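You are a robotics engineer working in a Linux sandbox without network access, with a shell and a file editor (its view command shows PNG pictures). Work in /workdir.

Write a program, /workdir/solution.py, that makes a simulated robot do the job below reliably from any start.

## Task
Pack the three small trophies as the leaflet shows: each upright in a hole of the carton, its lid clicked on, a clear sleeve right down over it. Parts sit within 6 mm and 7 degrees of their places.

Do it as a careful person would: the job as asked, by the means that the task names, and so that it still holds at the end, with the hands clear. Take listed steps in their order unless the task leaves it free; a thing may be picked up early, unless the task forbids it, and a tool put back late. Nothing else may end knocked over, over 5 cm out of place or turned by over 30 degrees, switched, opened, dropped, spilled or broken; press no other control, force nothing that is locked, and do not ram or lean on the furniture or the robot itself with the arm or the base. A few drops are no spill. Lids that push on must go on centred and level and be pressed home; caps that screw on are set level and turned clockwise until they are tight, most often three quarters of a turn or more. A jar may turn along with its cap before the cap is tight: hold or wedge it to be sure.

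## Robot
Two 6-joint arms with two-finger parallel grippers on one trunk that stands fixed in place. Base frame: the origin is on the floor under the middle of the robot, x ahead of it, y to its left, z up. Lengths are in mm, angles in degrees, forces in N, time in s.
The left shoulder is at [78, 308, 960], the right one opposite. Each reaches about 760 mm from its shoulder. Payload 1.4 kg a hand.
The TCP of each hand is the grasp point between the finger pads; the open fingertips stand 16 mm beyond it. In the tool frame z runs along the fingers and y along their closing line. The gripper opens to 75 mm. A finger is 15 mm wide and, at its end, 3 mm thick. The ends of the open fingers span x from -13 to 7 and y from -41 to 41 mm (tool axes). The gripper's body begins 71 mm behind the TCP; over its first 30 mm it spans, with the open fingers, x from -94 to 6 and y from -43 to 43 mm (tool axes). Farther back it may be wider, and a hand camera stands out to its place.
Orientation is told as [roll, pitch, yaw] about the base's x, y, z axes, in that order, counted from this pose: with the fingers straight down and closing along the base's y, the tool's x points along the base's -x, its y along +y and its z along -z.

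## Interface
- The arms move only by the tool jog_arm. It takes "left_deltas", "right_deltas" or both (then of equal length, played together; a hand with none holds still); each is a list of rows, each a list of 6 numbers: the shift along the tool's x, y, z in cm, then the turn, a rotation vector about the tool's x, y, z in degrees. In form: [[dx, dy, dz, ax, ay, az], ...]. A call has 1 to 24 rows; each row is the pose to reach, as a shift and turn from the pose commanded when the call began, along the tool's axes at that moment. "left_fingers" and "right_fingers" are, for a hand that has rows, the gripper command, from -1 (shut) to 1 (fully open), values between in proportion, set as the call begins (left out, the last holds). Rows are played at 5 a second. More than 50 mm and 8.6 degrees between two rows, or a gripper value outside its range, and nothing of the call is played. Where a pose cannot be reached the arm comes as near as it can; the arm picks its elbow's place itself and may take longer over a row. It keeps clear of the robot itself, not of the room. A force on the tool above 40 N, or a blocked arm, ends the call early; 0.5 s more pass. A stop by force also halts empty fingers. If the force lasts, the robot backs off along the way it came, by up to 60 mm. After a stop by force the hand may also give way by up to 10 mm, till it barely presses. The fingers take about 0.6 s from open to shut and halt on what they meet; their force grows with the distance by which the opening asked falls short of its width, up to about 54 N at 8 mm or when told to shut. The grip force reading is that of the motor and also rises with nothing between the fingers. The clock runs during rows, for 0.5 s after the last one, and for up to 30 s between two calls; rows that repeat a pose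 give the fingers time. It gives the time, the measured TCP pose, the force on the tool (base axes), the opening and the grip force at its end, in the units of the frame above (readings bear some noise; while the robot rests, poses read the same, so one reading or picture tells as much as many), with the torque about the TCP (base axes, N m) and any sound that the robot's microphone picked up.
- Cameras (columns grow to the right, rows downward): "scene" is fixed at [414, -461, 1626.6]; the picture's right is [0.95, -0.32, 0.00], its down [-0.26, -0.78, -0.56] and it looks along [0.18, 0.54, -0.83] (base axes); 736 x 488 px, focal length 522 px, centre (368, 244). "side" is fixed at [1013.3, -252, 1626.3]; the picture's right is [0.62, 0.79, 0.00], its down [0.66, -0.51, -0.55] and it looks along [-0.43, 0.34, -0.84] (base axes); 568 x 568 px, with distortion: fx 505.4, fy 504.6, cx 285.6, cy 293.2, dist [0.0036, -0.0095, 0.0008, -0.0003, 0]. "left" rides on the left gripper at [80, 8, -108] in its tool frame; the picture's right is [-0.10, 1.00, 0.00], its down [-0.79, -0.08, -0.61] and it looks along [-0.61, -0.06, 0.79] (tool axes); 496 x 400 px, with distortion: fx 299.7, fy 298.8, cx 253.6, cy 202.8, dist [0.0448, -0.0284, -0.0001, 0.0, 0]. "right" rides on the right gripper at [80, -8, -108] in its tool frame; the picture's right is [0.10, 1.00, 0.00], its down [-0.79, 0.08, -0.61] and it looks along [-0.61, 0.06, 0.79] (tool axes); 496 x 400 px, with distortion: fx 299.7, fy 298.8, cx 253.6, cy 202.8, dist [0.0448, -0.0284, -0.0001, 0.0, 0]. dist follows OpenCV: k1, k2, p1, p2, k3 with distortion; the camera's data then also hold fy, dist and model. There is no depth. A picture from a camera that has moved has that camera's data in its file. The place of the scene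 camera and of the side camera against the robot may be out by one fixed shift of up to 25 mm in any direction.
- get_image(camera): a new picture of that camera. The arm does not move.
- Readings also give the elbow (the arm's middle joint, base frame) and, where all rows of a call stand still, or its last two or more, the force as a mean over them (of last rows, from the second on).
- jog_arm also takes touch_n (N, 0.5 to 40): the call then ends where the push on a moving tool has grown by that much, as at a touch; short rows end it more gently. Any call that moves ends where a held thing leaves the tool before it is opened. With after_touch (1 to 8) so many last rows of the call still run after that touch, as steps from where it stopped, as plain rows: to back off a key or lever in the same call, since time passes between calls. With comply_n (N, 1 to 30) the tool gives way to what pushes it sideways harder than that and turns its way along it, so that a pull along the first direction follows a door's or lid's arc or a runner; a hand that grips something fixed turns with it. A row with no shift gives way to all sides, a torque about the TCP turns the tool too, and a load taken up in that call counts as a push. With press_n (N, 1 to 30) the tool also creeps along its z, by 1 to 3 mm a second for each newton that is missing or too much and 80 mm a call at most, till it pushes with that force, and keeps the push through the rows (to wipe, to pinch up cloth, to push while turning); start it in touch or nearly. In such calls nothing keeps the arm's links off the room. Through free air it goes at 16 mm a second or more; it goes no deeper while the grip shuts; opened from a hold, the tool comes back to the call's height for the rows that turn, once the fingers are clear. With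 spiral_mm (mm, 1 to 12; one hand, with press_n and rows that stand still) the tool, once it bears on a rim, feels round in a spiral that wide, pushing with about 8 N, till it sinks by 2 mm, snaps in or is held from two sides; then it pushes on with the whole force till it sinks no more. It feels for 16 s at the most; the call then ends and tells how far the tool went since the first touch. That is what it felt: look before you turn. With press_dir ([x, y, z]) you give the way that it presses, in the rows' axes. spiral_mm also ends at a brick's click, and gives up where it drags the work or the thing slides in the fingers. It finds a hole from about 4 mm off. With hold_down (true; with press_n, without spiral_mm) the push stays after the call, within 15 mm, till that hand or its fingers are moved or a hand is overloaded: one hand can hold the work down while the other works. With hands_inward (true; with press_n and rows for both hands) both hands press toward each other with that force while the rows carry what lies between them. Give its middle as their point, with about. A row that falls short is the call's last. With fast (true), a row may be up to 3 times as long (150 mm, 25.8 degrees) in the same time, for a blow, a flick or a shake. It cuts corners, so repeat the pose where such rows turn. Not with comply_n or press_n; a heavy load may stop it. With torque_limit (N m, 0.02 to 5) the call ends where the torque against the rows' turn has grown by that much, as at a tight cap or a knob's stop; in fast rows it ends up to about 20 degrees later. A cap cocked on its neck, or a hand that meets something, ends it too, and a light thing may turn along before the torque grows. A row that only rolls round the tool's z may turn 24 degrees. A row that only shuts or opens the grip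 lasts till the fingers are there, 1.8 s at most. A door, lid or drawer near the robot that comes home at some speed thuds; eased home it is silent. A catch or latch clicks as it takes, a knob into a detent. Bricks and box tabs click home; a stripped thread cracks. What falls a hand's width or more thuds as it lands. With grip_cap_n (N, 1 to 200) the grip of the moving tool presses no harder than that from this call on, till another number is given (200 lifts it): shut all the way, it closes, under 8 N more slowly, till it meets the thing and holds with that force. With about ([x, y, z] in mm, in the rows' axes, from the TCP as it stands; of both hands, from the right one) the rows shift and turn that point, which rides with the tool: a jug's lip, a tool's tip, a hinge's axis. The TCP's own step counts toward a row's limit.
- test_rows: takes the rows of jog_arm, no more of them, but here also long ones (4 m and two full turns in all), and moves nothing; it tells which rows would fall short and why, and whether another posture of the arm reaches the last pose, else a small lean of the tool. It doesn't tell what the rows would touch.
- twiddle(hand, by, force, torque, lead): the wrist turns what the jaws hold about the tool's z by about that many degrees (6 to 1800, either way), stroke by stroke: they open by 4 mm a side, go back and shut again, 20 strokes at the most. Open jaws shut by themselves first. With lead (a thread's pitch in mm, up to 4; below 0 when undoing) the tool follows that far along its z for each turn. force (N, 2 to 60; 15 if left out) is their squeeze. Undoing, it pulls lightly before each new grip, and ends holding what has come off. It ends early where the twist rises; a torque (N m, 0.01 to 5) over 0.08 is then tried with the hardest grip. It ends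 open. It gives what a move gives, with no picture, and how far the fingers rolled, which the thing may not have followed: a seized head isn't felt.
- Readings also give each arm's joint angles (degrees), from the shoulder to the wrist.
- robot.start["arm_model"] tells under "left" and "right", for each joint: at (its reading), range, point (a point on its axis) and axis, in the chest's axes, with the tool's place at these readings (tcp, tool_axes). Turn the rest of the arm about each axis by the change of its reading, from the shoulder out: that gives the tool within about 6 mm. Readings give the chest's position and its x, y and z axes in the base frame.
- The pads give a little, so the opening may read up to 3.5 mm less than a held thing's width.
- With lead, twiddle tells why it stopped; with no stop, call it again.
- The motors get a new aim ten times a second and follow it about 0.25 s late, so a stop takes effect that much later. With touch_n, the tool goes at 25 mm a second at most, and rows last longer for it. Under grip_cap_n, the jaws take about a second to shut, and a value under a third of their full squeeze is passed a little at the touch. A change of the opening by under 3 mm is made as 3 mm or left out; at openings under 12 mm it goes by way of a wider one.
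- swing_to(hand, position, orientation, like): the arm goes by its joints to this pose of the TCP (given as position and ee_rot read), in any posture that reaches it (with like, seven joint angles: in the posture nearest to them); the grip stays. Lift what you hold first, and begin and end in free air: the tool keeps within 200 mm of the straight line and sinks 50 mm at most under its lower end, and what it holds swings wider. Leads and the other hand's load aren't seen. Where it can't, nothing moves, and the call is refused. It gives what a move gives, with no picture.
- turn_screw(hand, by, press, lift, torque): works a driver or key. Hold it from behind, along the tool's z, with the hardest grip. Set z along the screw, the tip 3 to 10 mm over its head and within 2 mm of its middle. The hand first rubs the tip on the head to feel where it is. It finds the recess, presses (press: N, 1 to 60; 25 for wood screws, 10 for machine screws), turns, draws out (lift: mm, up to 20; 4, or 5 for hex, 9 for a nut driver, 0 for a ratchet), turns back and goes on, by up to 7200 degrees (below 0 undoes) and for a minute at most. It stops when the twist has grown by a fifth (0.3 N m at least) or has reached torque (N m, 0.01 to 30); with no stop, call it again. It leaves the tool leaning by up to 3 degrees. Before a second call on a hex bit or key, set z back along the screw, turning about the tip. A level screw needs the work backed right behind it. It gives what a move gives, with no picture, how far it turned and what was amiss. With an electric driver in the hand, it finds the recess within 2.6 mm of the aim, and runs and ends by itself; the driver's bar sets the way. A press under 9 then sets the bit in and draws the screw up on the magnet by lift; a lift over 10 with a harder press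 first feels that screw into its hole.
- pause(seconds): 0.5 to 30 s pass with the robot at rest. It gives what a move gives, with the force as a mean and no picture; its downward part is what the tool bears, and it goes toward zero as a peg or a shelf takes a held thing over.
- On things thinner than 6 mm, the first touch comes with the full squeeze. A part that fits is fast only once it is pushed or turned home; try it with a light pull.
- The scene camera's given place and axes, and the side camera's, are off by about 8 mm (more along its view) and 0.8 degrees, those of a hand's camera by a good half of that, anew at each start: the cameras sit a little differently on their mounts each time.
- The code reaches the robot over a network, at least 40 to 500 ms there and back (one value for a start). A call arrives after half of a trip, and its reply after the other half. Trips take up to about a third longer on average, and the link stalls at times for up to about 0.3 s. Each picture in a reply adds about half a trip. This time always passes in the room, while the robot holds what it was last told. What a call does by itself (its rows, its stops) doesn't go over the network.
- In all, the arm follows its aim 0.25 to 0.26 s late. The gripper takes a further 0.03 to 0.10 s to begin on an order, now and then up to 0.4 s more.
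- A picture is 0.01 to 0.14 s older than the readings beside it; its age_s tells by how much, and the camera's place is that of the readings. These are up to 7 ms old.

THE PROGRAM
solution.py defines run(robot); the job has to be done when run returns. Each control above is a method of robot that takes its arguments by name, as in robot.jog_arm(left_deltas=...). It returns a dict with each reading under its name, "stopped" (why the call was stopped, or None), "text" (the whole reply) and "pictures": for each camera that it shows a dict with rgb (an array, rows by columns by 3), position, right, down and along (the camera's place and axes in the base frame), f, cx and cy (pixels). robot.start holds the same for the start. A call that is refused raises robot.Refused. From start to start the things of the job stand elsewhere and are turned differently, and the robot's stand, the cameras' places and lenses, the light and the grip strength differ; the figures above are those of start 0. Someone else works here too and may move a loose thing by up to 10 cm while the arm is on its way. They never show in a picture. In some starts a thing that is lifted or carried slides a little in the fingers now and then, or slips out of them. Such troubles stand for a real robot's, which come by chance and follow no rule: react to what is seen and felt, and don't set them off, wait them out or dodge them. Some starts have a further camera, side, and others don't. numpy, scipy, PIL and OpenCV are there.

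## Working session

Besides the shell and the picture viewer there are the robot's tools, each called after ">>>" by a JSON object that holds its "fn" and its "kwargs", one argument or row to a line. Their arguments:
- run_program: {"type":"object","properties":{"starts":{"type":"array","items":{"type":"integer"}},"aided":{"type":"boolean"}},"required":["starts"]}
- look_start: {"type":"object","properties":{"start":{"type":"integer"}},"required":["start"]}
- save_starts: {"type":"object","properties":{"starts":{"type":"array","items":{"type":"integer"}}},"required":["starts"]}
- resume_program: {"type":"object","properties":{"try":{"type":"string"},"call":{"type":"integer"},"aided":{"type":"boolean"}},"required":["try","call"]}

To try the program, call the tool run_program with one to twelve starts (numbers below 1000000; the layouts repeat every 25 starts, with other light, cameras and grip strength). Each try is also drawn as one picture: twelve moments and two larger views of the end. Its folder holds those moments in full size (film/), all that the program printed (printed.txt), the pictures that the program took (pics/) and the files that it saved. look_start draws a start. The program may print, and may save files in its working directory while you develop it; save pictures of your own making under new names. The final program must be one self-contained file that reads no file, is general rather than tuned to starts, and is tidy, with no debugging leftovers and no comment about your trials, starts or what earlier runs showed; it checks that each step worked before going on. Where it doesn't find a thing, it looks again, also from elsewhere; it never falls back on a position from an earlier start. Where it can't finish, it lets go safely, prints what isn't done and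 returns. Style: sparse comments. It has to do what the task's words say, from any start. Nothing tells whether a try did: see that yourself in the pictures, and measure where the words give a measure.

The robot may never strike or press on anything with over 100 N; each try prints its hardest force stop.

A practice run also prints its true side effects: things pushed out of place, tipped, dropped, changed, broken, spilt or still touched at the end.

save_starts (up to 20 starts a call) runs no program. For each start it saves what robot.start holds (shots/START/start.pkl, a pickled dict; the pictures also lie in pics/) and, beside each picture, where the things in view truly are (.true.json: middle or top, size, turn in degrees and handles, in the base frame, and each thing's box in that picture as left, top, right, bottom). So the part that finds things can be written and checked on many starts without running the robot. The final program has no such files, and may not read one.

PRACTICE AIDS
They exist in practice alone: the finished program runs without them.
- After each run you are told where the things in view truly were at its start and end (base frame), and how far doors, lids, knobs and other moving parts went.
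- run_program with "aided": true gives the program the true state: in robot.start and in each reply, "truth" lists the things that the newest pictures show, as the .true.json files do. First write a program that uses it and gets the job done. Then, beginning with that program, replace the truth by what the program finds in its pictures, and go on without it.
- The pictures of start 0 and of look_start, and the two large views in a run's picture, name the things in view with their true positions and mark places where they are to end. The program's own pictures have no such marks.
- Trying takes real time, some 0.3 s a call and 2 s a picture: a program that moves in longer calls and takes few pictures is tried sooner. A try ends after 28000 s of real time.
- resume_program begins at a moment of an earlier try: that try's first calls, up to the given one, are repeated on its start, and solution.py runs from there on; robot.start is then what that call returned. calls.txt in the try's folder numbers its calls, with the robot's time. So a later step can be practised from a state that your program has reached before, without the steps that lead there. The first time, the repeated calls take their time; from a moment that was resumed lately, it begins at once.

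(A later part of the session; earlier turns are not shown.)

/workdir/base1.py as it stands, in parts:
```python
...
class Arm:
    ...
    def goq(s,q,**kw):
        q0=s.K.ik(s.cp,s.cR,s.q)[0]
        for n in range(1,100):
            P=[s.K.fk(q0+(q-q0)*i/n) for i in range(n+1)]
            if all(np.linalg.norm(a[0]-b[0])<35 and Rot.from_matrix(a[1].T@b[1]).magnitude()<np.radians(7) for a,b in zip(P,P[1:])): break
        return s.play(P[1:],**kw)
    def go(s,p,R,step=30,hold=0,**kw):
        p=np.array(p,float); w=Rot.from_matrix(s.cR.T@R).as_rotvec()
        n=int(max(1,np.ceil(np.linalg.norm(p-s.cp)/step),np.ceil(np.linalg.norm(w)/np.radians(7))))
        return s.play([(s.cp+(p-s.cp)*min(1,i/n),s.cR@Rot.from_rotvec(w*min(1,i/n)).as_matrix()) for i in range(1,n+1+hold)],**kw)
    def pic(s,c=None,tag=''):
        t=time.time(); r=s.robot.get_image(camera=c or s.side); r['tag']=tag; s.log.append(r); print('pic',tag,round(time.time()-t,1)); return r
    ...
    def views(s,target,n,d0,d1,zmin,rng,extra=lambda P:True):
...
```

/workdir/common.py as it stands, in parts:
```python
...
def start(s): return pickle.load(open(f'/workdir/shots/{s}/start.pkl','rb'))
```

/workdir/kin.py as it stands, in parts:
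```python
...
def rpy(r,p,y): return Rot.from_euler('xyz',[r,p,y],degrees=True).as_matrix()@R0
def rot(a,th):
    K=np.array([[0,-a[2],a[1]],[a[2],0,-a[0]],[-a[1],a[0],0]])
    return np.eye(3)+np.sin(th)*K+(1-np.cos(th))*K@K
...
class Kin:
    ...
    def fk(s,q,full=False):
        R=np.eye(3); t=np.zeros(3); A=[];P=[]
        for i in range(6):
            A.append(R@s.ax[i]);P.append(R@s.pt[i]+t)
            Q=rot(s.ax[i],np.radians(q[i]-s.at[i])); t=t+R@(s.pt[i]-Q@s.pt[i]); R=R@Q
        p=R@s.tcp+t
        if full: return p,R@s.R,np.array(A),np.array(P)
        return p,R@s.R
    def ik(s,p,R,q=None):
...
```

View /workdir/v.png

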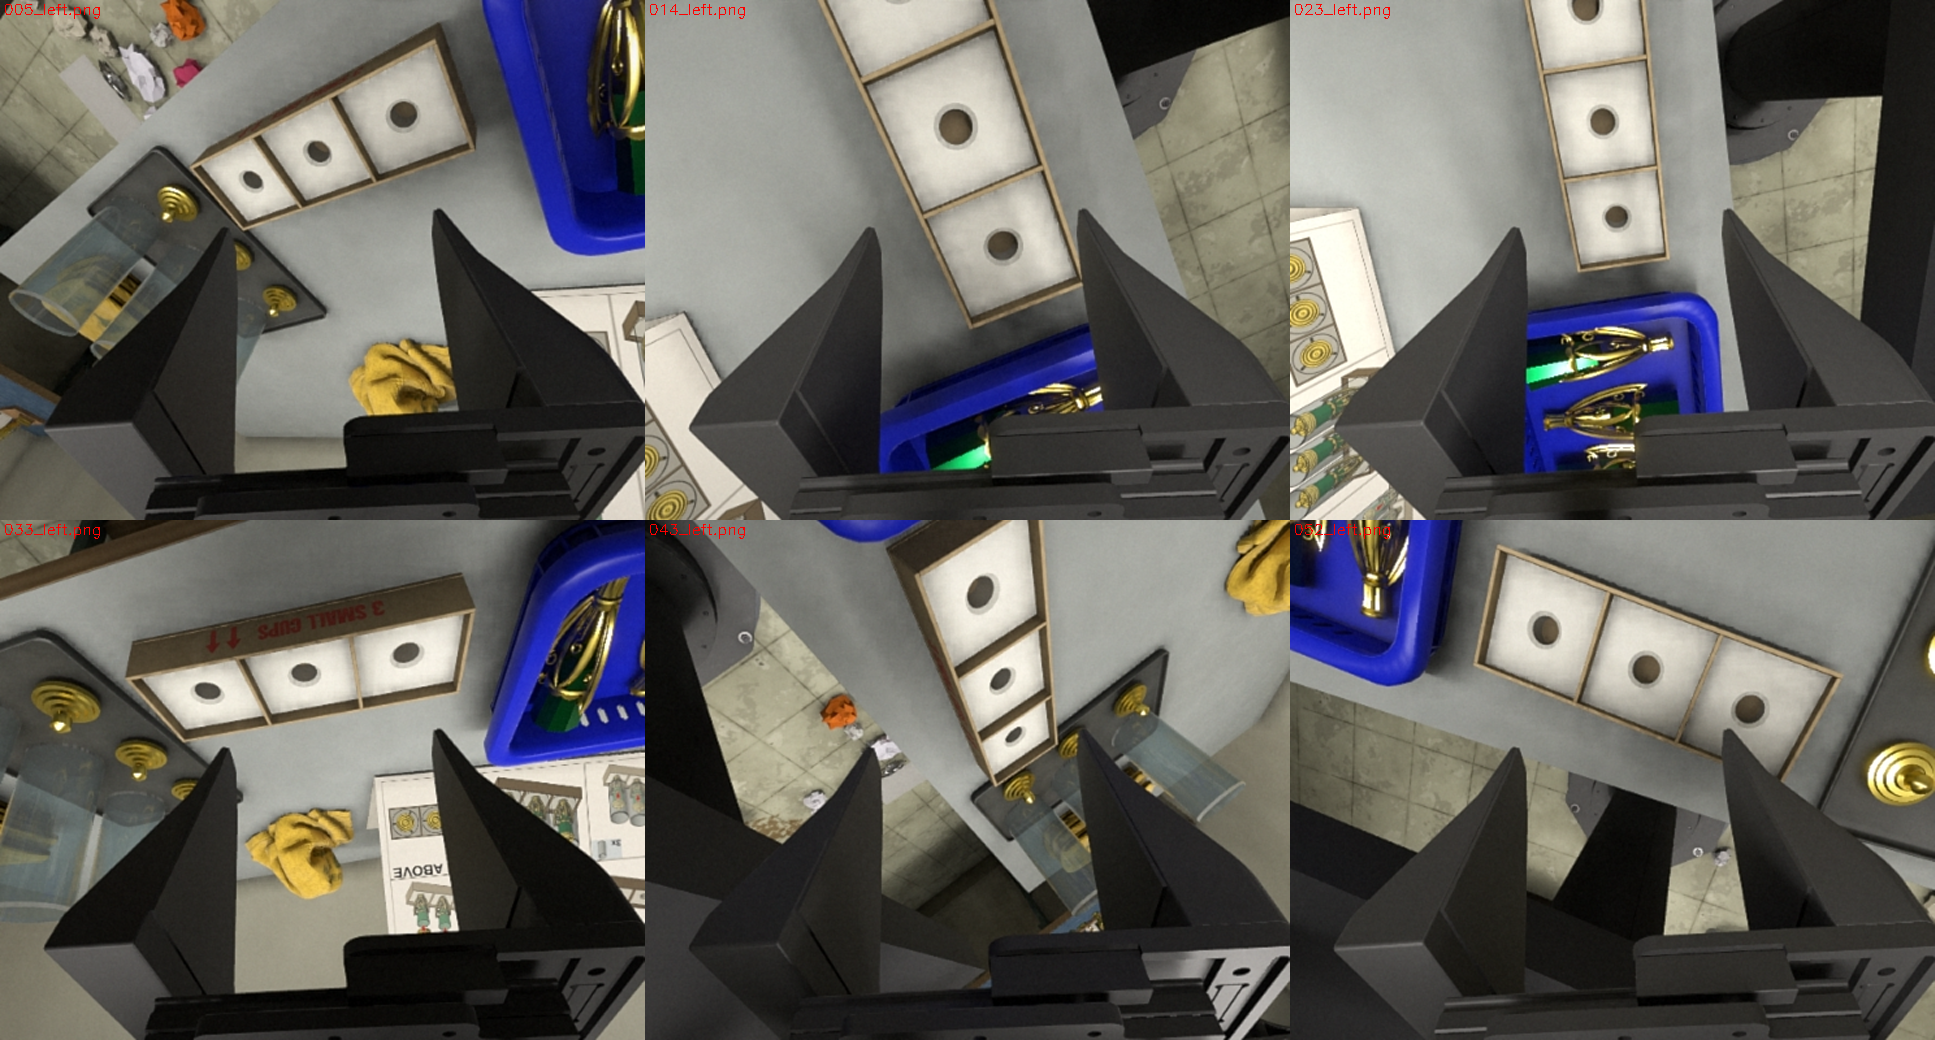

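```bash
cd /workdir; cat > vis0.py <<'E'
import numpy as np, cv2, pickle
from scipy import ndimage as ni
from scipy.optimize import least_squares
from kin import *
np.set_printoptions(suppress=True,precision=2,linewidth=200)
def T(R,p):
    M=np.eye(4); M[:3,:3]=R; M[:3,3]=p; return M
def ex(v): return T(Rot.from_rotvec(v[3:6],degrees=True).as_matrix(),v[:3])
def lg(M): return np.r_[M[:3,3],Rot.from_matrix(M[:3,:3]).as_rotvec(degrees=True)]
inv=np.linalg.inv
def ap(M,P): return P@M[:3,:3].T+M[:3,3]
class View:
    def __init__(s,c):
        s.K=np.array([[c['f'],0,c['cx']-.5],[0,c.get('fy',c['f']),c['cy']-.5],[0,0,1]])
        s.rgb=cv2.undistort(c['rgb'],s.K,np.array(c['dist'])) if 'dist' in c else c['rgb']
        s.T=T(Rot.from_matrix(np.array([c['right'],c['down'],c['along']]).T).as_matrix(),c['position'])
        s.f=s.rgb.astype(np.float32)
    def px(s,P): 
        q=P@s.K.T; return q[...,:2]/q[...,2:]
def load(run):
    log=pickle.load(open(f'/workdir/runs/{run}/log.pkl','rb')); out=[]; hist=[]
    for r in log:
        if 'clock' in r: last=r; hist.append(r)
        if 'tag' in r:
            c=list(r['pictures'])[0]; v=View(r['pictures'][c]); v.side=c; v.tag=r['tag']; v.r=last; v.hist=hist[:]; v.truth=r.get('truth')
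            if c in('left','right'): v.q=np.array(last[c+'_joint angles'])[J]; v.tool=T(rpy(*last[c+'_ee_rot']),last[c+'_position'])
            out.append(v)
    return log[0],out
def samp(im,uv):
    sh=uv.shape[:-1]; u=uv.reshape(-1,uv.shape[-2],2).astype(np.float32)
    return cv2.remap(im,u[...,0],u[...,1],cv2.INTER_CUBIC,borderMode=cv2.BORDER_REPLICATE).reshape(sh+im.shape[2:])
def cells(v):
    g=cv2.GaussianBlur(v.f.min(2),(0,0),0.8); out=[]
    for th in np.arange(90,220,8):
        cs,h=cv2.findContours((g>th).astype(np.uint8),cv2.RETR_CCOMP,cv2.CHAIN_APPROX_NONE)
        for i,c in enumerate(cs):
            if h[0,i,3]<0 or len(c)<15: continue
            a=cv2.contourArea(c); par=cs[h[0,i,3]]; A=cv2.contourArea(par)
            e=cv2.fitEllipse(c)
            if .03<a/A<.13 and A>.9*cv2.contourArea(cv2.convexHull(par)) and abs(a/(np.pi/4*e[1][0]*e[1][1])-1)<.08:
                if all(np.linalg.norm(np.array(e[0])-o)>8 for o in out): out.append(np.array(e[0]))
    return np.array(out)
def carton_edges(eye,g):
    hf,rh,ch,w,pitch=g
    P=[];D=[];kind=[]
    def line(a,b,k,n=10):
        a=np.array(a,float);b=np.array(b,float)
        for t in np.linspace(.08,.92,n): P.append(a+(b-a)*t);D.append((b-a)/np.linalg.norm(b-a));kind.append(k)
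    sq=np.array([[1,-1],[1,1],[-1,1],[-1,-1],[1,-1]])
    for cx in(-pitch,0,pitch):
        for a,b in zip(sq,sq[1:]):
            n=(a+b)/2; out=n@(eye[:2]-[cx,0])>39
            z=38 if out else hf
            line([cx+a[0]*w,a[1]*w,z],[cx+b[0]*w,b[1]*w,z],0)
        for t in np.linspace(0,2*np.pi,17)[:-1]: P.append([cx+rh*np.cos(t),rh*np.sin(t),ch]);D.append([np.sin(t),-np.cos(t),0]);kind.append(1)
    for a,b in zip(sq,sq[1:]):
        n=(a+b)/2; S=np.array([123,42]); out=n@(eye[:2]-n*S)>0
        line([*(a*S),0 if out else 38],[*(b*S),0 if out else 38],2,24 if n[1] else 10)
    return np.array(P),np.array(D),np.array(kind)
def measure(v,M,g,rad):
    eye=inv(M)[:3,3]; P,D,k=carton_edges(eye,g)
    up=P+(eye-P)*((38-P[:,2])/(eye[2]-P[:,2]))[:,None]; cx=np.round(P[:,0]/81)*81
    ok=(k>0)|((abs(up[:,0]-cx)<=g[3]+.01)&(abs(up[:,1])<=g[3]+.01))
    u=v.px(ap(M,P)); t=v.px(ap(M,P+D))-u; t/=np.linalg.norm(t,axis=1)[:,None]; n=np.c_[t[:,1],-t[:,0]]
    s=np.arange(-rad,rad+.01,.25); uv=u[:,None]+n[:,None]*s[:,None]
    f=cv2.GaussianBlur(v.f,(0,0),.6)
    pr=samp(f,uv); a=np.where((k<2)[:,None],pr[...,2],2.5*(pr[...,2]-.75*pr[...,0])); gr=np.gradient(a,.25,axis=1)
    i=gr.argmax(1); ok&=(gr.max(1)>8)&(i>0)&(i<len(s)-1)&(samp(v.free,uv).min(1)>.9)
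    return ok,u+n*s[i][:,None],n,eye
def fit_carton(v,M,g):
    for rad in(10,6,3,2):
        ok,u,n,eye=measure(v,M,g,rad); P=carton_edges(eye,g)[0]
        r=least_squares(lambda x:((v.px(ap(M@ex(x),P))-u)*n).sum(1)[ok],np.zeros(6),loss='cauchy',f_scale=rad/5); M=M@ex(r.x)
    v.meas=(ok,u,n,eye)
    return M,np.median(abs(r.fun)),ok.sum()
E
cat > c1.py <<'E'
from vis0 import *
import itertools,sys
g=np.array([26,9.5,22,39,81]); ALL={}
for run in ['007_start13','007_start24','007_start3']:
    st,V=load(run); t=[t for t in st['truth'] if 'carton' in t['name']][0]
    C=T(rot([0,0,1],np.radians(t['yaw'])),np.array(t['centre'])-[0,0,19])
    for side in('left','right'):
        W=[v for v in V if v.side==side]
        m=np.percentile([v.f.max(2) for v in W],70,axis=0)<95; m[:140]=0; m[290:]=1
        m=np.maximum.accumulate(ni.binary_opening(m),axis=0)
        free=ni.binary_erosion(~m,iterations=4).astype(np.float32)
        good=[]
        for v in W:
            v.free=free; c=cells(v)
            if len(c)<2: continue
            M=inv(v.T)@C; H=np.array([[-81,0,22],[0,0,22],[81,0,22.]]); u=v.px(ap(M,H))
            idx=list(min(itertools.permutations(range(3),len(c)),key=lambda i:((u[list(i)]-c)**2).sum()))
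            x=least_squares(lambda x:np.r_[(v.px(ap(ex(x)@M,H[idx]))-c).ravel(),x/[8,8,8,3,3,3]],np.zeros(6)).x
            v.M,e,n=fit_carton(v,ex(x)@M,g); good.append(v)
        ALL[run,side]=(st,C,good); print(run,side,len(good))
for it in range(3):
    W=[v for a in ALL.values() for v in a[2]][::5]
    def res(x):
        return np.concatenate([((v.px(ap(v.M@ex(x[5+6*i:11+6*i]),Ps[i]+dP[i]@x[:5]))-v.meas[1])*v.meas[2]).sum(1)[v.meas[0]] for i,v in enumerate(W)])
    Ps=[carton_edges(v.meas[3],g)[0] for v in W]; dP=[np.stack([carton_edges(v.meas[3],g+e)[0]-P for e in np.eye(5)],-1) for v,P in zip(W,Ps)]
    r=least_squares(res,np.zeros(5+6*len(W)),loss='cauchy',f_scale=.4,max_nfev=15); g=g+r.x[:5]; print(g,np.median(abs(r.fun)))
    for a in ALL.values():
        for v in a[2]: v.M,v.e,v.n=fit_carton(v,v.M,g)
for k,(st,C,W) in ALL.items():
    print(k,np.array([v.e for v in W]))
    for v in W: del v.f,v.hist
pickle.dump((g,ALL),open('cal.pkl','wb'))
E
time python3 c1.py
```

```text
Traceback (most recent call last):
  File "/workdir/c1.py", line 17, in <module>
    idx=list(min(itertools.permutations(range(3),len(c)),key=lambda i:((u[list(i)]-c)**2).sum()))
             ~~~^^^^^^^^^^^^^^^^^^^^^^^^^^^^^^^^^^^^^^^^^^^^^^^^^^^^^^^^^^^^^^^^^^^^^^^^^^^^^^^^
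ValueError: min() iterable argument is empty

real	0m1.343s
user	0m1.372s
sys	0m0.225s
```

```bash
cd /workdir; sed -i 's/if len(c)<2: continue/if len(c)<2 or len(c)>3: continue/' c1.py; time python3 c1.py
cat > c2.py <<'E'
from vis0 import *
g,ALL=pickle.load(open('cal.pkl','rb'))
for (run,side),(st,C,W) in ALL.items():
    W=[v for v in W if v.e<.3 and v.n>120]
    K=Kin(st['arm_model'][side],np.array(st['chest position']))
    print(run,side,len(W))
    X=inv(W[0].tool)@W[0].T
    for v in W[::2]:
        tool=C@inv(v.M)@inv(X)
        q,_,_=K.ik(tool[:3,3],tool[:3,:3],v.q)
        print(v.q.round(),tool[:3,3]-v.tool[:3,3],lg(tool@inv(v.tool))[3:],q-v.q)
    if run=='007_start24': break
E
python3 c2.py
```

```text
007_start13 left 22
007_start13 right 23
007_start24 left 21
007_start24 right 22
007_start3 left 22
007_start3 right 22
[28.34 10.   25.27 38.68 80.84] 0.2565215203000891
[31.65  9.72 28.57 37.22 77.65] 0.24034685994596655
[31.45 10.04 28.33 38.48 80.12] 0.23710290670465806
('007_start13', 'left') [0.25 0.27 0.33 0.19 0.22 0.17 0.23 0.19 0.2  0.23 0.25 0.2  0.33 0.3  0.36 0.43 0.27 0.25 0.26 0.2  0.2  0.18]
('007_start13', 'right') [0.21 0.31 0.24 0.66 0.26 0.25 0.22 0.22 0.35 0.21 0.16 0.22 0.3  0.22 0.13 0.2  0.21 0.23 0.18 0.33 0.2  0.2  0.31]
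('007_start24', 'left') [0.26 0.38 0.2  0.26 0.15 0.21 0.19 0.21 0.22 0.25 0.21 0.46 0.22 0.41 0.27 0.25 0.2  0.22 0.22 0.29 0.18]
('007_start24', 'right') [0.23 0.2  0.16 0.22 0.25 0.26 0.2  0.32 0.22 0.23 0.23 0.32 0.26 0.24 0.37 0.21 0.33 0.25 0.18 0.19 0.22 0.24]
('007_start3', 'left') [0.23 0.23 0.25 0.24 0.24 0.26 0.31 0.27 0.23 0.24 0.21 0.22 0.22 0.29 0.45 0.24 0.23 0.2  0.22 0.32 0.32 0.25]
('007_start3', 'right') [0.26 0.25 0.39 0.38 0.22 0.21 0.34 0.25 0.3  0.29 0.29 0.23 0.18 0.32 0.25 0.27 0.25 0.24 0.24 0.23 0.22 0.33]
007_start13 left 12
[28. 16. 90. 63. 74.  4.] [  5.53   1.99 -14.39] [ 2.41  0.18 -2.19] [ 0.29  2.8  -0.83 -0.05  1.68 -2.3 ]
[33. 45. 55. 82. 81. 70.] [-4.47  2.58 -7.79] [ 3.51 -1.55 -2.01] [ 1.46 -0.28  1.31 -0.43  3.78 -0.37]
[ 44.  10. 100.  55.  92. 106.] [ 8.82 -0.   -9.69] [ 4.66  1.26 -1.37] [-0.08  5.23 -5.79  4.49  2.06 -1.93]
[ 44. -21. 144.  18.  91. -58.] [14.48  0.2  -8.89] [ 3.11 -0.3  -1.24] [-1.55  4.94 -1.62 -1.51  0.17 -3.79]
[ 65.  32.  89.  58. 116. -88.] [10.29 -0.32 -1.59] [ 4.06 -1.35 -2.08] [-0.34  2.56 -2.34  1.63  2.91 -2.78]
[ 60.  28.  76.  73. 109. -96.] [15.43 -0.37 -3.  ] [ 4.17  0.56 -1.85] [-1.39  4.46 -5.64  3.85  1.58 -3.45]
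007_start13 right 15
[34. 20. 86. 64. 81. 51.] [ 5.79 -9.94 12.18] [-3.16  2.21 -2.14] [-1.05  2.73 -7.04  7.73  1.6   0.83]
[ 53.  15. 116.  29. 112.  77.] [-8.2  -5.51 10.55] [-1.66 -2.54 -2.96] [ 2.47 -2.12  0.25  3.59  4.66  4.45]
[ 59.  41.  66.  75. 115.  65.] [-5.58 -0.56 14.89] [-1.98 -3.96 -1.83] [ 2.09 -0.09 -2.6   4.58  4.18  4.71]
[ 66.  30.  87.  59. 120.   3.] [-2.65 -6.74 18.37] [-1.   -3.59 -1.78] [ 1.09 -1.73 -0.53  3.26  3.79  3.05]
[ 47.   7. 112.  38.  95.  -9.] [  0.02 -11.65  13.2 ] [-1.89 -0.67 -2.92] [-0.23 -1.36 -1.71  4.2   2.72  1.78]
[ 31.  25.  76.  73.  77. -53.] [  0.66 -11.21  15.81] [-3.61 -0.71 -2.48] [ 0.02  0.24 -4.03  4.63  3.69  2.13]
[ 53.  28.  75.  70. 100. -47.] [-1.83 -8.11 17.53] [-2.51 -3.29 -2.5 ] [ 1.05 -0.8  -1.76  3.3   4.48  3.1 ]
[ 60.  14. 106.  45. 108. -93.] [-5.8  -4.   17.62] [-1.2  -4.01 -2.18] [ 2.39 -1.37 -0.66  2.43  5.16  3.61]
007_start24 left 14
[ 21.   8. 100.  62.  73.  -2.] [ 6.3   5.51 -4.27] [ 0.44  3.62 -1.02] [-1.59  4.62 -4.17  3.99 -1.13 -2.68]
[28. 34. 76. 74. 81. 67.] [-4.04  5.81  3.35] [ 2.1   0.66 -0.53] [ 0.16  0.04 -1.    2.58  1.54 -0.28]
[ 22.  12.  96.  66.  74. 111.] [1.89 6.9  0.16] [ 0.78  3.5  -1.15] [-1.49  3.47 -4.68  5.5  -0.65 -2.78]
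[ 47.  -2. 114.  53. 100. 108.] [ 9.3   9.76 -3.94] [ 3.78  4.14 -0.96] [-3.05  4.76 -5.33  5.59 -1.24 -3.87]
[ 36. -34. 152.  24.  86. -66.] [  7.91   5.89 -12.81] [ 1.67  2.67 -1.47] [-4.1   5.06 -0.98 -0.5  -3.42 -4.5 ]
[ 57.  15.  97.  63. 108. -95.] [ 9.33 12.7  -1.09] [ 3.29  3.08 -1.29] [-2.82  1.75 -2.56  4.1  -0.9  -4.26]
[ 61.  27.  88.  68. 111. -94.] [11.78 12.76  0.59] [ 3.65  2.81 -0.78] [-2.63  1.94 -3.12  4.33 -0.3  -3.68]
real	0m31.809s
user	0m40.444s
sys	0m0.907s
```

```bash
cd /workdir; cat > ba.py <<'E'
from vis0 import *
from scipy.sparse import lil_matrix, csr_matrix, diags
from scipy.sparse.linalg import spsolve
g,ALL=pickle.load(open('cal.pkl','rb'))
g=np.array([28,10,25,38.8,81]); sift=cv2.SIFT_create(contrastThreshold=.012,enable_precise_upscale=True)
OUT={}
for (run,side),(st,C,W) in ALL.items():
    W=[v for v in W if v.e<.45 and v.n>90]
    for v in W:
        v.f=v.rgb.astype(np.float32); v.M,v.e,v.n=fit_carton(v,v.M,g)
        k,v.d=sift.detectAndCompute(cv2.cvtColor(v.rgb,cv2.COLOR_RGB2GRAY),ni.binary_erosion(v.free>0,iterations=4).astype(np.uint8))
        v.k=np.array([a.pt for a in k]); sz=np.array([a.size for a in k]); v.k=v.k[sz<9]; v.d=v.d[sz<9]
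        v.ray=np.c_[v.k,np.ones(len(v.k))]@inv(v.K).T@v.M[:3,:3]; v.ray/=np.linalg.norm(v.ray,axis=1)[:,None]; v.eye=inv(v.M)[:3,3]
    pairs=[]
    for i,a in enumerate(W):
        for j,b in enumerate(W[:i]):
            m=[(x.queryIdx,x.trainIdx) for x,y in cv2.BFMatcher().knnMatch(a.d,b.d,k=2) if x.distance<.7*y.distance]
            if len(m)<8: continue
            m=np.array(m); n=np.cross(a.eye-b.eye,a.ray[m[:,0]]); n/=np.linalg.norm(n,axis=1)[:,None]
            m=m[abs((n*b.ray[m[:,1]]).sum(1))<.03]
            pairs+= [(i,j,*(a.ray[x]@a.M[:3,:3].T),*(b.ray[y]@b.M[:3,:3].T)) for x,y in m]
    pairs=np.array(pairs); I=pairs[:,0].astype(int); Jx=pairs[:,1].astype(int)
    Ps=[carton_edges(v.meas[3],g)[0] for v in W]
    def res(x):
        Ms=np.array([v.M@ex(x[6*i:6*i+6]) for i,v in enumerate(W)]); Ts=inv(Ms)
        a=np.einsum('nij,nj->ni',Ts[I,:3,:3],pairs[:,2:5]); b=np.einsum('nij,nj->ni',Ts[Jx,:3,:3],pairs[:,5:8]); d=Ts[I,:3,3]-Ts[Jx,:3,3]
        na=np.cross(d,a); nb=np.cross(d,b); e=300*(na*b).sum(1)/np.sqrt((na**2+nb**2).sum(1))
        return np.concatenate([e]+[.5*((v.px(ap(Ms[i],Ps[i]))-v.meas[1])*v.meas[2]).sum(1)[v.meas[0]] for i,v in enumerate(W)])
    x=np.zeros(6*len(W))
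    for fs in(1.5,.4): r=least_squares(res,x,loss='cauchy',f_scale=fs,max_nfev=25); x=r.x
    print(run,side,len(W),len(pairs),np.median(abs(r.fun[:len(pairs)])),x.reshape(-1,6).std(0))
    for i,v in enumerate(W): v.M=v.M@ex(x[6*i:6*i+6]); v.np=(I==i).sum()+(Jx==i).sum(); del v.f,v.d
    OUT[run,side]=(st,C,W)
pickle.dump(OUT,open('ba.pkl','wb'))
E
time python3 ba.py
cat > c3.py <<'E'
from vis0 import *
ALL=pickle.load(open('ba.pkl','rb'))
def grav(K,q):
    p,R,A,P=K.fk(q,True)
    com=[P[0],(P[1]+P[2])/2,(P[2]+P[3])/2,(P[3]+P[4])/2,P[5],p+R@[-44,0,-90]]; m=[0,1.47,.98,.47,.4,.7]
    return np.array([sum(A[i]@np.cross(com[k]-P[i],[0,0,-9.81e-3*m[k]]) for k in range(i,6)) for i in range(6)])
if __name__=='__main__':
  for (run,side),(st,C,W) in ALL.items():
    W=[v for v in W if v.np>60]
    K=Kin(st['arm_model'][side],np.array(st['chest position']))
    print(run,side,len(W))
    X=inv(W[0].tool)@W[0].T
    _,V=load(run)
    for v in W:
        h=[u for u in V if u.r['clock']==v.r['clock']][0].hist
        v.dq=v.q-np.array(h[-2][side+'_joint angles'])[J]
        v.q=K.ik(v.tool[:3,3],v.tool[:3,:3],v.q)[0]; v.g=grav(K,v.q)
    for name,use in [('off',[]),('off+sag',[0]),('off+dir',[1]),('off+sag+sgn',[0,2]),('all',[0,1,2])]:
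        def res(x,raw=False):
            o=[]
            for v in W:
                q=v.q+x[:6]
                for k,f in enumerate([v.g,np.tanh(v.dq),np.tanh(v.g/.05)]):
                    if k in use: q=q+x[18+6*k:24+6*k]*f
                p,R=K.fk(q); M=inv(T(R,p)@X@ex(x[6:12]))@C@ex(x[12:18])
                o.append(lg(inv(v.M)@M))
            if raw: return np.array(o)
            return np.r_[(np.array(o)*[2,2,2,7,7,7]).ravel(),x[:6]/5,x[6:12]/[3,3,3,.4,.4,.4],x[12:18]/[.5,.5,.5,.2,.2,.4],x[18:]/3]
        r=least_squares(res,np.zeros(36),loss='soft_l1',f_scale=2); x=r.x
        print('  ',name,'rms',res(x,1).std(0),'off',x[:6],'cam',x[6:12],*[x[18+6*k:24+6*k] for k in use])
E
time python3 c3.py
```

```text
007_start13 left 21 3991 0.15039819650307465 [0.48 0.81 0.64 1.87 0.36 0.15]
007_start13 right 22 2065 0.2948153386996499 [1.21 0.9  1.43 1.95 0.53 0.14]
007_start24 left 20 3338 0.16548623339902177 [0.3  0.45 0.51 0.99 0.4  0.11]
007_start24 right 21 2276 0.18509396880634893 [1.03 0.9  1.18 1.92 0.37 0.15]
007_start3 left 22 3369 0.2670928239392769 [0.82 0.74 1.16 1.21 0.31 0.17]
007_start3 right 22 2255 0.30049362347773473 [0.77 1.36 0.99 2.59 0.61 0.26]
007_start13 left 20
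   off rms [1.1  1.11 1.6  0.33 0.29 0.25] off [ 0.62  0.37 -0.28  2.16  2.02 -1.83] cam [ 1.59 -6.77  4.16 -0.37 -0.01 -0.07]
   off+sag rms [1.09 1.2  1.62 0.35 0.27 0.24] off [ 0.05  1.52 -0.87  1.58  2.02 -1.79] cam [ 1.56 -7.42  4.61 -0.43 -0.02 -0.08] [-0.   -0.09  0.04 -0.28 -1.52 -0.  ]
   off+dir rms [1.11 0.8  1.63 0.32 0.29 0.19] off [ 0.49  0.68 -0.75  2.38  1.94 -1.78] cam [ 1.52 -7.02  3.82 -0.37 -0.03 -0.08] [-0.15 -0.01  0.05 -0.03 -0.01 -0.02]
   off+sag+sgn rms [1.09 1.14 1.64 0.34 0.27 0.24] off [ 0.06  1.2  -0.42  1.44  2.04 -1.79] cam [ 1.58 -7.38  4.49 -0.43 -0.01 -0.07] [-0.   -0.11 -0.01 -0.46 -1.8  -0.01] [ 0.    0.43 -0.15  0.13  0.06 -0.17]
   all rms [1.08 0.69 1.64 0.31 0.27 0.18] off [ 0.02  1.41 -0.99  1.89  1.97 -1.7 ] cam [ 1.54 -7.58  4.18 -0.42 -0.04 -0.09] [-0.   -0.1   0.02 -0.57 -1.27  0.  ] [-0.15  0.01  0.08 -0.04 -0.03 -0.01] [ 0.    0.51 -0.36  0.26  0.01  0.04]
007_start13 right 20
   off rms [1.24 0.71 0.73 0.3  0.21 0.14] off [ 0.7  -0.17 -0.05  1.42  3.23  3.08] cam [ -2.03   4.81 -12.24   0.05  -0.44  -0.18]
   off+sag rms [1.22 0.65 0.75 0.29 0.2  0.14] off [ 0.65  0.04 -0.28  1.37  3.22  3.02] cam [ -1.99   4.9  -12.22   0.1   -0.44  -0.19] [ 0.   -0.   -0.02  0.23 -0.51  0.  ]
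   off+dir rms [0.73 0.74 0.67 0.3  0.19 0.12] off [ 0.78  0.06 -0.46  1.66  3.36  3.06] cam [ -1.87   4.75 -12.35   0.07  -0.44  -0.19] [-0.08  0.06  0.14  0.03  0.02 -0.03]
   off+sag+sgn rms [1.19 0.64 0.75 0.29 0.21 0.14] off [ 0.61  0.08 -0.4   1.29  3.18  2.98] cam [ -1.97   4.98 -12.35   0.1   -0.45  -0.19] [ 0.   -0.01  0.03  0.08 -0.63  0.  ] [-0.    0.03 -0.14  0.11  0.02  0.02]
   all rms [0.71 0.7  0.67 0.29 0.2  0.12] off [ 0.7   0.16 -0.65  1.57  3.29  2.99] cam [ -1.8    4.61 -12.18   0.09  -0.45  -0.2 ] [-0.   -0.    0.04  0.09 -0.12 -0.  ] [-0.09  0.08  0.18  0.08 -0.   -0.02] [ 0.    0.06 -0.23  0.1  -0.05 -0.01]
007_start24 left 18
   off rms [1.35 2.26 2.16 5.33 0.35 0.14] off [-0.69 -0.19  0.57  3.34 -0.51 -1.44] cam [-1.   -0.68 -0.98 -0.18  0.09  0.13]
   off+sag rms [1.52 2.32 2.2  5.28 0.45 0.15] off [-1.31  0.66  0.55  3.36 -0.5  -1.6 ] cam [-1.49 -2.26  1.3  -0.12  0.14  0.2 ] [-0.   -0.08 -0.16  0.23 -0.7   0.01]
   off+dir rms [1.29 2.16 2.25 5.29 0.37 0.11] off [-0.75 -0.05  0.2   3.6  -0.53 -1.41] cam [-0.96 -0.84 -0.48 -0.14  0.05  0.09] [-0.08 -0.07 -0.03 -0.13 -0.04 -0.05]
   off+sag+sgn rms [1.34 2.13 2.3  5.25 0.47 0.15] off [-1.55  0.82  0.27  3.27 -0.51 -1.62] cam [-1.42 -2.67  1.65 -0.1   0.15  0.2 ] [ 0.   -0.12 -0.17 -0.35 -0.53  0.01] [ 0.    0.29  0.1   0.22 -0.09  0.16]
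   all rms [1.34 2.09 2.29 5.22 0.47 0.13] off [-1.48  1.06 -0.22  3.73 -0.51 -1.55] cam [-1.36 -2.72  1.81 -0.07  0.1   0.16] [-0.   -0.13 -0.13 -0.41 -0.32  0.  ] [-0.1  -0.04 -0.03 -0.11 -0.04 -0.04] [ 0.    0.38 -0.08  0.2  -0.07  0.04]
007_start24 right 20
   off rms [0.67 0.63 0.61 0.41 0.19 0.22] off [-1.2  -0.46  1.13  0.92 -0.79 -2.3 ] cam [ 1.2   1.75 -1.9  -0.28 -0.1  -0.15]
   off+sag rms [0.7  0.59 0.6  0.43 0.19 0.22] off [-1.25  0.5   0.7   0.94 -0.79 -2.35] cam [ 1.32  2.11 -2.85 -0.33 -0.11 -0.17] [ 0.   -0.05 -0.01 -0.09 -0.73 -0.03]
   off+dir rms [0.61 0.64 0.66 0.41 0.18 0.21] off [-1.21 -0.32  0.93  1.02 -0.78 -2.33] cam [ 1.3   1.83 -2.03 -0.29 -0.09 -0.15] [-0.03  0.03  0.05  0.01  0.03 -0.01]
   off+sag+sgn rms [0.63 0.61 0.59 0.42 0.19 0.22] off [-1.21  0.39  0.58  0.73 -0.76 -2.28] cam [ 1.21  2.06 -2.74 -0.34 -0.11 -0.16] [-0.   -0.05 -0.02 -0.22 -0.64 -0.02] [ 0.    0.14  0.21  0.25 -0.02 -0.51]
   all rms [0.53 0.62 0.66 0.41 0.18 0.21] off [-1.2   0.59  0.45  0.8  -0.75 -2.29] cam [ 1.31  2.21 -2.98 -0.35 -0.09 -0.15] [ 0.   -0.06 -0.04 -0.32 -0.69 -0.03] [-0.05  0.07  0.1   0.03 -0.01 -0.01] [ 0.    0.21  0.16  0.41  0.   -0.59]
007_start3 left 21
   off rms [1.74 1.64 2.02 0.58 0.32 0.27] off [ 0.15  0.67 -0.83  1.51  0.87 -1.99] cam [ 6.39 -2.05 -0.97 -0.07  0.24 -0.02]
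   off+sag rms [1.58 1.78 1.98 0.58 0.26 0.29] off [ 0.2   0.11  0.42  1.39  0.92 -2.02] cam [ 6.27 -2.08 -1.93 -0.11  0.27  0.  ] [-0.    0.06 -0.24  0.33 -0.36 -0.04]
   off+dir rms [1.55 1.7  1.94 0.58 0.32 0.25] off [ 0.23  0.71 -0.82  1.55  0.89 -1.97] cam [ 6.3  -1.79 -1.72 -0.08  0.25 -0.01] [-0.1  -0.05 -0.03  0.03 -0.06  0.  ]
   off+sag+sgn rms [1.59 1.56 1.97 0.59 0.25 0.29] off [ 0.26 -0.2   0.13  1.4   0.97 -1.95] cam [ 6.42 -1.99 -2.16 -0.15  0.25 -0.01] [-0.    0.09 -0.18  0.59 -0.85 -0.05] [-0.   -0.07  0.05 -0.18  0.17 -0.95]
   all rms [1.47 1.66 1.8  0.59 0.25 0.27] off [ 0.34 -0.35  0.08  1.5   0.98 -1.96] cam [ 6.28 -1.91 -2.65 -0.16  0.26 -0.  ] [ 0.    0.12 -0.18  0.77 -0.65 -0.04] [-0.1  -0.08 -0.03  0.02 -0.06  0.02] [ 0.   -0.13  0.03 -0.2   0.11 -0.89]
007_start3 right 21
   off rms [1.15 2.11 2.64 3.11 1.21 0.21] off [-0.77  0.27 -0.49  1.66 -1.11  3.36] cam [ 5.71  2.32 -7.47  0.19 -0.93 -1.07]
   off+sag rms [1.09 2.05 2.56 3.06 1.24 0.22] off [-0.95  2.2   0.05  1.39 -1.13  3.5 ] cam [  5.56   3.9  -10.24   0.17  -0.93  -1.06] [ 0.   -0.12 -0.15 -0.78 -1.05  0.02]
   off+dir rms [1.26 1.91 2.57 3.06 1.15 0.23] off [-0.71  0.35 -0.82  1.89 -0.9   3.55] cam [ 5.78  1.78 -6.65  0.19 -0.93 -1.07] [-0.11 -0.12 -0.06 -0.12 -0.1   0.02]
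   off+sag+sgn rms [1.08 2.05 2.6  3.07 1.22 0.21] off [-0.96  1.63 -0.07 -0.03 -1.14  3.55] cam [  5.61   3.71 -10.09   0.18  -0.94  -1.07] [ 0.   -0.12 -0.13 -0.8   0.23  0.01] [ 0.    0.58 -0.02  1.47 -0.22  0.29]
   all rms [1.12 1.85 2.58 3.04 1.18 0.23] off [-0.83  1.52 -0.12 -0.1  -0.97  3.61] cam [  5.47   3.86 -10.04   0.16  -0.91  -1.03] [ 0.   -0.1  -0.12 -0.87 -0.11  0.02] [-0.1  -0.1  -0.06 -0.12 -0.11  0.02] [ 0.    0.54 -0.04  1.64 -0.19  0.33]
real	1m7.544s
user	1m55.449s
sys	0m0.728s

real	0m56.729s
user	0m56.744s
sys	0m0.607s
```

```bash
cd /workdir
cat > sfm.py <<'E'
from vis0 import *
from c3 import grav
import time,sys
from scipy.sparse import coo_matrix
from scipy.sparse.csgraph import connected_components
sift=cv2.SIFT_create(contrastThreshold=.012,enable_precise_upscale=True)
def prep(run):
    st,V=load(run)
    Ks={s:Kin(st['arm_model'][s],np.array([0,0,960.])) for s in('left','right')}
    for side in Ks:
        W=[v for v in V if v.side==side]; K=Ks[side]
        m=np.percentile([v.f.max(2) for v in W],70,axis=0)<95; m[:140]=0; m[300:]=1
        m=np.maximum.accumulate(ni.binary_opening(m),axis=0); free=ni.binary_erosion(~m,iterations=8).astype(np.uint8)
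        X=inv(W[0].tool)@W[0].T; X=X@ex(np.mean([lg(inv(X)@inv(v.tool)@v.T) for v in W],0))
        for v in W:
            k,d=sift.detectAndCompute(cv2.cvtColor(v.rgb,cv2.COLOR_RGB2GRAY),free)
            sz=np.array([a.size for a in k]); v.k=np.array([a.pt for a in k])[sz<9]; d=d[sz<9]; v.d=np.sqrt(d/d.sum(1)[:,None])
            tool=v.T@inv(X); v.X=X; v.kin=K
            v.q=K.ik(tool[:3,3],tool[:3,:3],v.q)[0]; v.g=grav(K,v.q)
            b=np.zeros(6)
            for h0,h1 in zip(v.hist,v.hist[1:]): b=np.clip(b+(np.array(h1[side+'_joint angles'])[J]-np.array(h0[side+'_joint angles'])[J])/.15,-1,1)
            v.b=b
            v.ray=np.c_[v.k,np.ones(len(v.k))]@inv(v.K).T@v.T[:3,:3].T; v.ray/=np.linalg.norm(v.ray,axis=1)[:,None]
    return st,[v for v in V if v.side in Ks]
def tracks(V):
    off=np.cumsum([0]+[len(v.k) for v in V]); E=[]
    for i,a in enumerate(V):
        for j,b in enumerate(V[:i]):
            S=a.d@b.d.T; x=np.arange(len(S)); y=S.argmax(1); best=S[x,y]; mutual=S.argmax(0)[y]==x; S[x,y]=0
            ok=mutual&(1-best<.55*(1-S.max(1)))
            n=np.cross(a.T[:3,3]-b.T[:3,3],a.ray); n/=np.linalg.norm(n,axis=1)[:,None]
            ok&=abs((n*b.ray[y]).sum(1))<.2
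            if ok.sum()>=6: E.append(np.c_[off[i]+x[ok],off[j]+y[ok]])
    return np.vstack(E),np.repeat(np.arange(len(V)),np.diff(off)),np.vstack([(v.k-v.K[:2,2])/np.diag(v.K)[:2] for v in V])
N=33
def pose(v,x):
    x=x[:N] if v.side=='left' else x[N:]
    p,R=v.kin.fk(v.q+x[:6]+x[12:18]*v.g+x[18:24]*v.b+x[24:30]*np.tanh(v.g/.05)); return T(R,p)@v.X@ex(x[6:12])
def solve(V,tr,sig,x0=None,verbose=False):
    E,vi,uv=tr; sig=np.tile(sig,2); x0=np.zeros(2*N) if x0 is None else np.tile(x0,2); x=x0.copy(); act=np.nonzero(sig)[0]
    sd=np.array([v.side!='left' for v in V])*N
    for it,th in enumerate([60,30,12,6,3,2,1.5,1.5,1.5]):
        Ts=np.array([pose(v,x) for v in V]); ray=np.einsum('nij,nj->ni',Ts[vi,:3,:3],np.c_[uv,np.ones(len(uv))]); ray/=np.linalg.norm(ray,axis=1)[:,None]; eye=Ts[vi,:3,3]
        d=eye[E[:,0]]-eye[E[:,1]]; na=np.cross(d,ray[E[:,0]]); nb=np.cross(d,ray[E[:,1]]); e=300*(na*ray[E[:,1]]).sum(1)/np.sqrt((na**2+nb**2).sum(1))
        G=E[abs(e)<th]
        if it<4: o=G.ravel(); t=np.repeat(np.arange(len(G)),2)
        else:
            lab=connected_components(coo_matrix((np.ones(len(G)),G.T),shape=(len(uv),)*2),directed=False)[1]; o=np.unique(G); t=np.unique(lab[o],return_inverse=True)[1]
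        S=coo_matrix((np.ones(len(o)),(t,np.arange(len(o))))).tocsr(); acc=lambda A:(S@A.reshape(len(o),-1)).reshape((-1,)+A.shape[1:])
        w=np.ones(len(o)); Q=np.eye(3)-ray[o,:,None]*ray[o,None,:]
        def res(Ts,x):
            c=np.einsum('nji,nj->ni',Ts[vi[o],:3,:3],P[t]-Ts[vi[o],:3,3]); k=sd[vi[o]]
            return 300*(c[:,:2]/c[:,2:]*(1+x[k+30,None]/100)-uv[o])+np.c_[x[k+31],x[k+32]],c
        for _ in range(4):
            P=np.linalg.solve(acc(Q*w[:,None,None])+1e-9*np.eye(3),acc(Q@eye[o,:,None]*w[:,None,None]))[...,0]
            r,c=res(Ts,x); w0=1/(1+(r**2).sum(1)/(th/3)**2)*(c[:,2]>80)*(c[:,2]<4000); w=w0*(300/np.maximum(c[:,2],80))**2+1e-6
        B=np.zeros((len(o),2,3)); B[:,0,0]=B[:,1,1]=1; B[:,:,2]=-c[:,:2]/c[:,2:]; B=300*B/c[:,2,None,None]@Ts[vi[o],:3,:3].transpose(0,2,1)
        A=np.stack([(res(np.array([pose(v,x+1e-3*np.eye(2*N)[k]) if s==k//N*N else t0 for v,s,t0 in zip(V,sd,Ts)]),x+1e-3*np.eye(2*N)[k])[0]-r)*1e3 for k in act]+[r],-1)
        sw=np.sqrt(w0)[:,None,None]; A*=sw; B*=sw; Bt=B.transpose(0,2,1)
        A=(A-B@np.linalg.solve(acc(Bt@B)+1e-9*np.eye(3),acc(Bt@A))[t]).reshape(-1,len(act)+1); H=A.T@A
        Hh=H[:-1,:-1]+np.diag(1/sig[act]**2); x[act]-=np.linalg.solve(Hh,H[:-1,-1]+(x-x0)[act]/sig[act]**2)
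    return x,np.median(np.linalg.norm(r,axis=1)),w0.sum(),P[acc(w0[:,None])[:,0]>2.5]
base=np.r_[1,1,1,3,3,3,6,6,6,.5,.5,.5]
if __name__=='__main__':
  for run in sys.argv[1:]:
    st,V=prep(run); tr=tracks(V); print(run,len(tr[0]))
    Z=np.zeros(6);O=np.ones(6)
    for name,sig in [('off',np.r_[base,Z,Z,Z,0,0,0]),('dir',np.r_[base,Z,O,Z,0,0,0]),('sag dir',np.r_[base,O,O,Z,0,0,0]),('all',np.r_[base,O,O,O,0,0,0]),('lens',np.r_[base,O,O,O,2,5,5])]:
        t=time.time(); x,e,n,P=solve(V,tr,sig); print(name,round(e,3),round(n),round(time.time()-t))
        if name in('sag dir','lens'):
          for y in x.reshape(2,-1): print('   ',*[y[i:i+6] for i in range(0,N,6) if y[i:i+6].any()])
E
time python3 sfm.py 007_start13 007_start24 007_start3
```

```text
007_start13 16857
off 0.469 5235 1
dir 0.361 5957 2
sag dir 0.331 6153 2
    [ 0.47  1.38  0.01  1.09  1.93 -2.19] [-0.7  -7.6   2.65  0.    0.04  0.11] [ 0.   -0.01 -0.06  0.43  0.11  0.01] [-0.12 -0.08 -0.07 -0.06 -0.01 -0.04]
    [ 1.13  0.21 -0.06  1.18  3.27  3.19] [ -2.16   5.03 -14.69   0.18  -0.33  -0.1 ] [0.   0.04 0.02 0.41 0.93 0.  ] [-0.12 -0.02  0.03  0.01 -0.02 -0.03]
all 0.31 6342 3
lens 0.675 3950 3
    [ 0.38  0.67 -0.09  1.    1.94 -2.15] [-0.78 -7.19  2.29 -0.15 -0.01  0.08] [ 0.   -0.02  0.01  0.14 -0.26  0.  ] [-0.12 -0.05 -0.04 -0.04 -0.01 -0.03] [ 0.    0.67 -0.09  0.09  0.07  0.04] [ 0.08 -0.35  0.71]
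    [ 1.25  0.21 -0.16  1.21  3.24  3.16] [ -2.36   4.05 -12.89   0.12  -0.35  -0.11] [0.   0.03 0.03 0.33 0.66 0.  ] [-0.13 -0.02  0.04  0.02 -0.02 -0.04] [ 0.    0.21 -0.16  0.11  0.03  0.02] [-0.14 -0.23 -0.05]
007_start24 16135
off 0.438 4643 1
dir 0.355 5148 2
sag dir 0.344 5256 3
    [-0.93  0.62  0.35  3.6  -0.49 -1.75] [-1.84 -1.   -1.56 -0.32  0.24  0.28] [ 0.    0.03 -0.02  0.61  0.88  0.  ] [-0.12  0.01  0.02 -0.01 -0.01 -0.05]
    [ 0.55  0.62 -0.11  1.1  -0.91 -1.89] [ 0.41  1.91 -4.64 -0.69 -0.05 -0.11] [ 0.    0.01  0.16  0.14  0.22 -0.  ] [-0.12  0.02  0.01 -0.03 -0.05 -0.05]
all 0.295 5559 3
lens 0.591 3480 4
    [-0.79  0.3   0.1   3.53 -0.55 -1.54] [-1.46 -0.88 -2.25 -0.42  0.19  0.23] [ 0.    0.03  0.01  0.37  0.14 -0.  ] [-0.13  0.03  0.03 -0.   -0.03 -0.04] [ 0.    0.3   0.1   0.11  0.16 -0.02] [ 0.11 -0.08  0.59]
    [ 0.56  0.16  0.01  1.08 -0.88 -1.93] [ 0.46  1.91 -4.12 -0.79 -0.05 -0.12] [ 0.    0.03  0.16  0.1  -0.07 -0.  ] [-0.12  0.01  0.02 -0.02 -0.04 -0.04] [ 0.    0.16  0.01  0.15  0.07 -0.08] [-0.02  0.01  0.44]
007_start3 15175
off 0.602 3583 1
dir 0.445 4144 2
sag dir 0.433 4185 2
    [ 0.37  1.35 -0.11  0.1   0.94 -1.3 ] [ 7.57 -1.78 -1.52  0.08  0.03 -0.07] [ 0.    0.01  0.01  0.29  0.39 -0.  ] [-0.11 -0.05 -0.02  0.   -0.02 -0.05]
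    [-0.52  0.65  0.42  0.46 -0.81  1.81] [ 4.15  1.5  -7.8   0.07 -0.41 -0.33] [ 0.    0.04  0.01  0.24  1.22 -0.  ] [-0.07 -0.01  0.   -0.02  0.02 -0.01]
all 0.414 4274 3
lens 0.804 2722 3
    [ 0.31  0.6   0.12 -0.15  0.91 -1.28] [ 7.47 -2.15 -0.67  0.1   0.   -0.1 ] [ 0.    0.02 -0.02  0.38  0.25  0.  ] [-0.1  -0.03 -0.01  0.   -0.02 -0.08] [0.   0.6  0.12 0.13 0.16 0.04] [-0.21 -0.19 -0.16]
    [-0.44  0.27  0.12  0.29 -0.77  1.8 ] [ 4.44  1.17 -6.37  0.16 -0.35 -0.29] [ 0.    0.06  0.04  0.52  1.34 -0.  ] [-0.07 -0.02 -0.01 -0.03  0.03 -0.02] [ 0.    0.27  0.12  0.05  0.03 -0.  ] [-0.22  0.54 -0.26]
real	0m46.179s
user	0m55.580s
sys	0m1.149s
```

```bash
cd /workdir; cat kin.py base1.py > solution.py; cat >> solution.py <<'E'
def run(robot):
    import sys; sys.stdout=open('log.txt','w')
    np.set_printoptions(suppress=True,precision=2,linewidth=200)
    log=[]; rng=np.random.default_rng(0)
    L=Arm(robot,'left',log); R=Arm(robot,'right',log)
    T=robot.start['truth']; g=lambda n:[np.array(t['centre']) for t in T if t['name']==n]
    c=g('three-cell carton')[0]
    ok=lambda P:all(np.all((np.linalg.norm(P[:,:2]-s[:2],axis=1)>80)|(P[:,2]>940)) for s in g('clear sleeve'))
    home=np.array([-15,0,90,60,90,0.])
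    for A in (L,R): A.goq(home)
    for t in g('small trophy')[1:]:
        for q in L.views(t,7,150,210,c[2]+70,rng,ok): L.goq(q); L.pic(tag='trophy')
    for f in (1,0,-1,1):
        L.go(c+[0,40,130],rpy(0,0,-30),fingers=f,hold=3); L.pic(tag='fingers')
    L.goq(home)
    for q in R.views(g('clear sleeve')[1]+[0,0,30],8,190,300,945,rng,ok): R.goq(q); R.pic(tag='sleeve')
    R.goq(np.array([35,0,90,60,90,0.]))
    l=g('small lid')[0]
    for d,r in [([-70,40,100],(0,-10,20)),([-70,40,50],(0,-20,0)),([-80,40,40],(0,-40,0)),([-10,35,60],(0,0,0)),([20,35,60],(0,15,0)),([-70,40,100],(0,-10,20))]:
        R.go(l+d,rpy(*r)); R.pic(tag='lid')
    R.goq(np.array([35,0,90,60,90,0.]))
    R.go([330,-60,1010],rpy(0,-12,60))
    for r in [(0,-80,-60),(0,-45,-60),(0,0,-60),(0,0,0),(0,0,40),(0,0,-120),(-60,0,0),(-40,0,30)]:
        p=np.array([400,130,900.])-rpy(*r)@[0,0,-50]
        q,e,m=L.K.ik(p,rpy(*r),L.q); print(q,e,m)
        if e<1 and m>0: L.goq(q); R.pic(tag='hand')
    R.goq(home)
    q=np.array([20,45,65,20,90,0.]); L.goq(q)
    for d in [3,3,.2,.2,.1,.1,0,0,-.2,-.2,-.2,-.2,-.2,-3,0,0,.5,.5,.5]:
        q=q+d*np.array([1,-1,1,1,1,1]); L.goq(q); print('TRACK',d,L.K.ik(L.p,L.R,L.q)[0]-q)
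    L.goq(home)
    pickle.dump(log,open('log.pkl','wb')); sys.stdout.flush()
E
```

```text
(no output)
```

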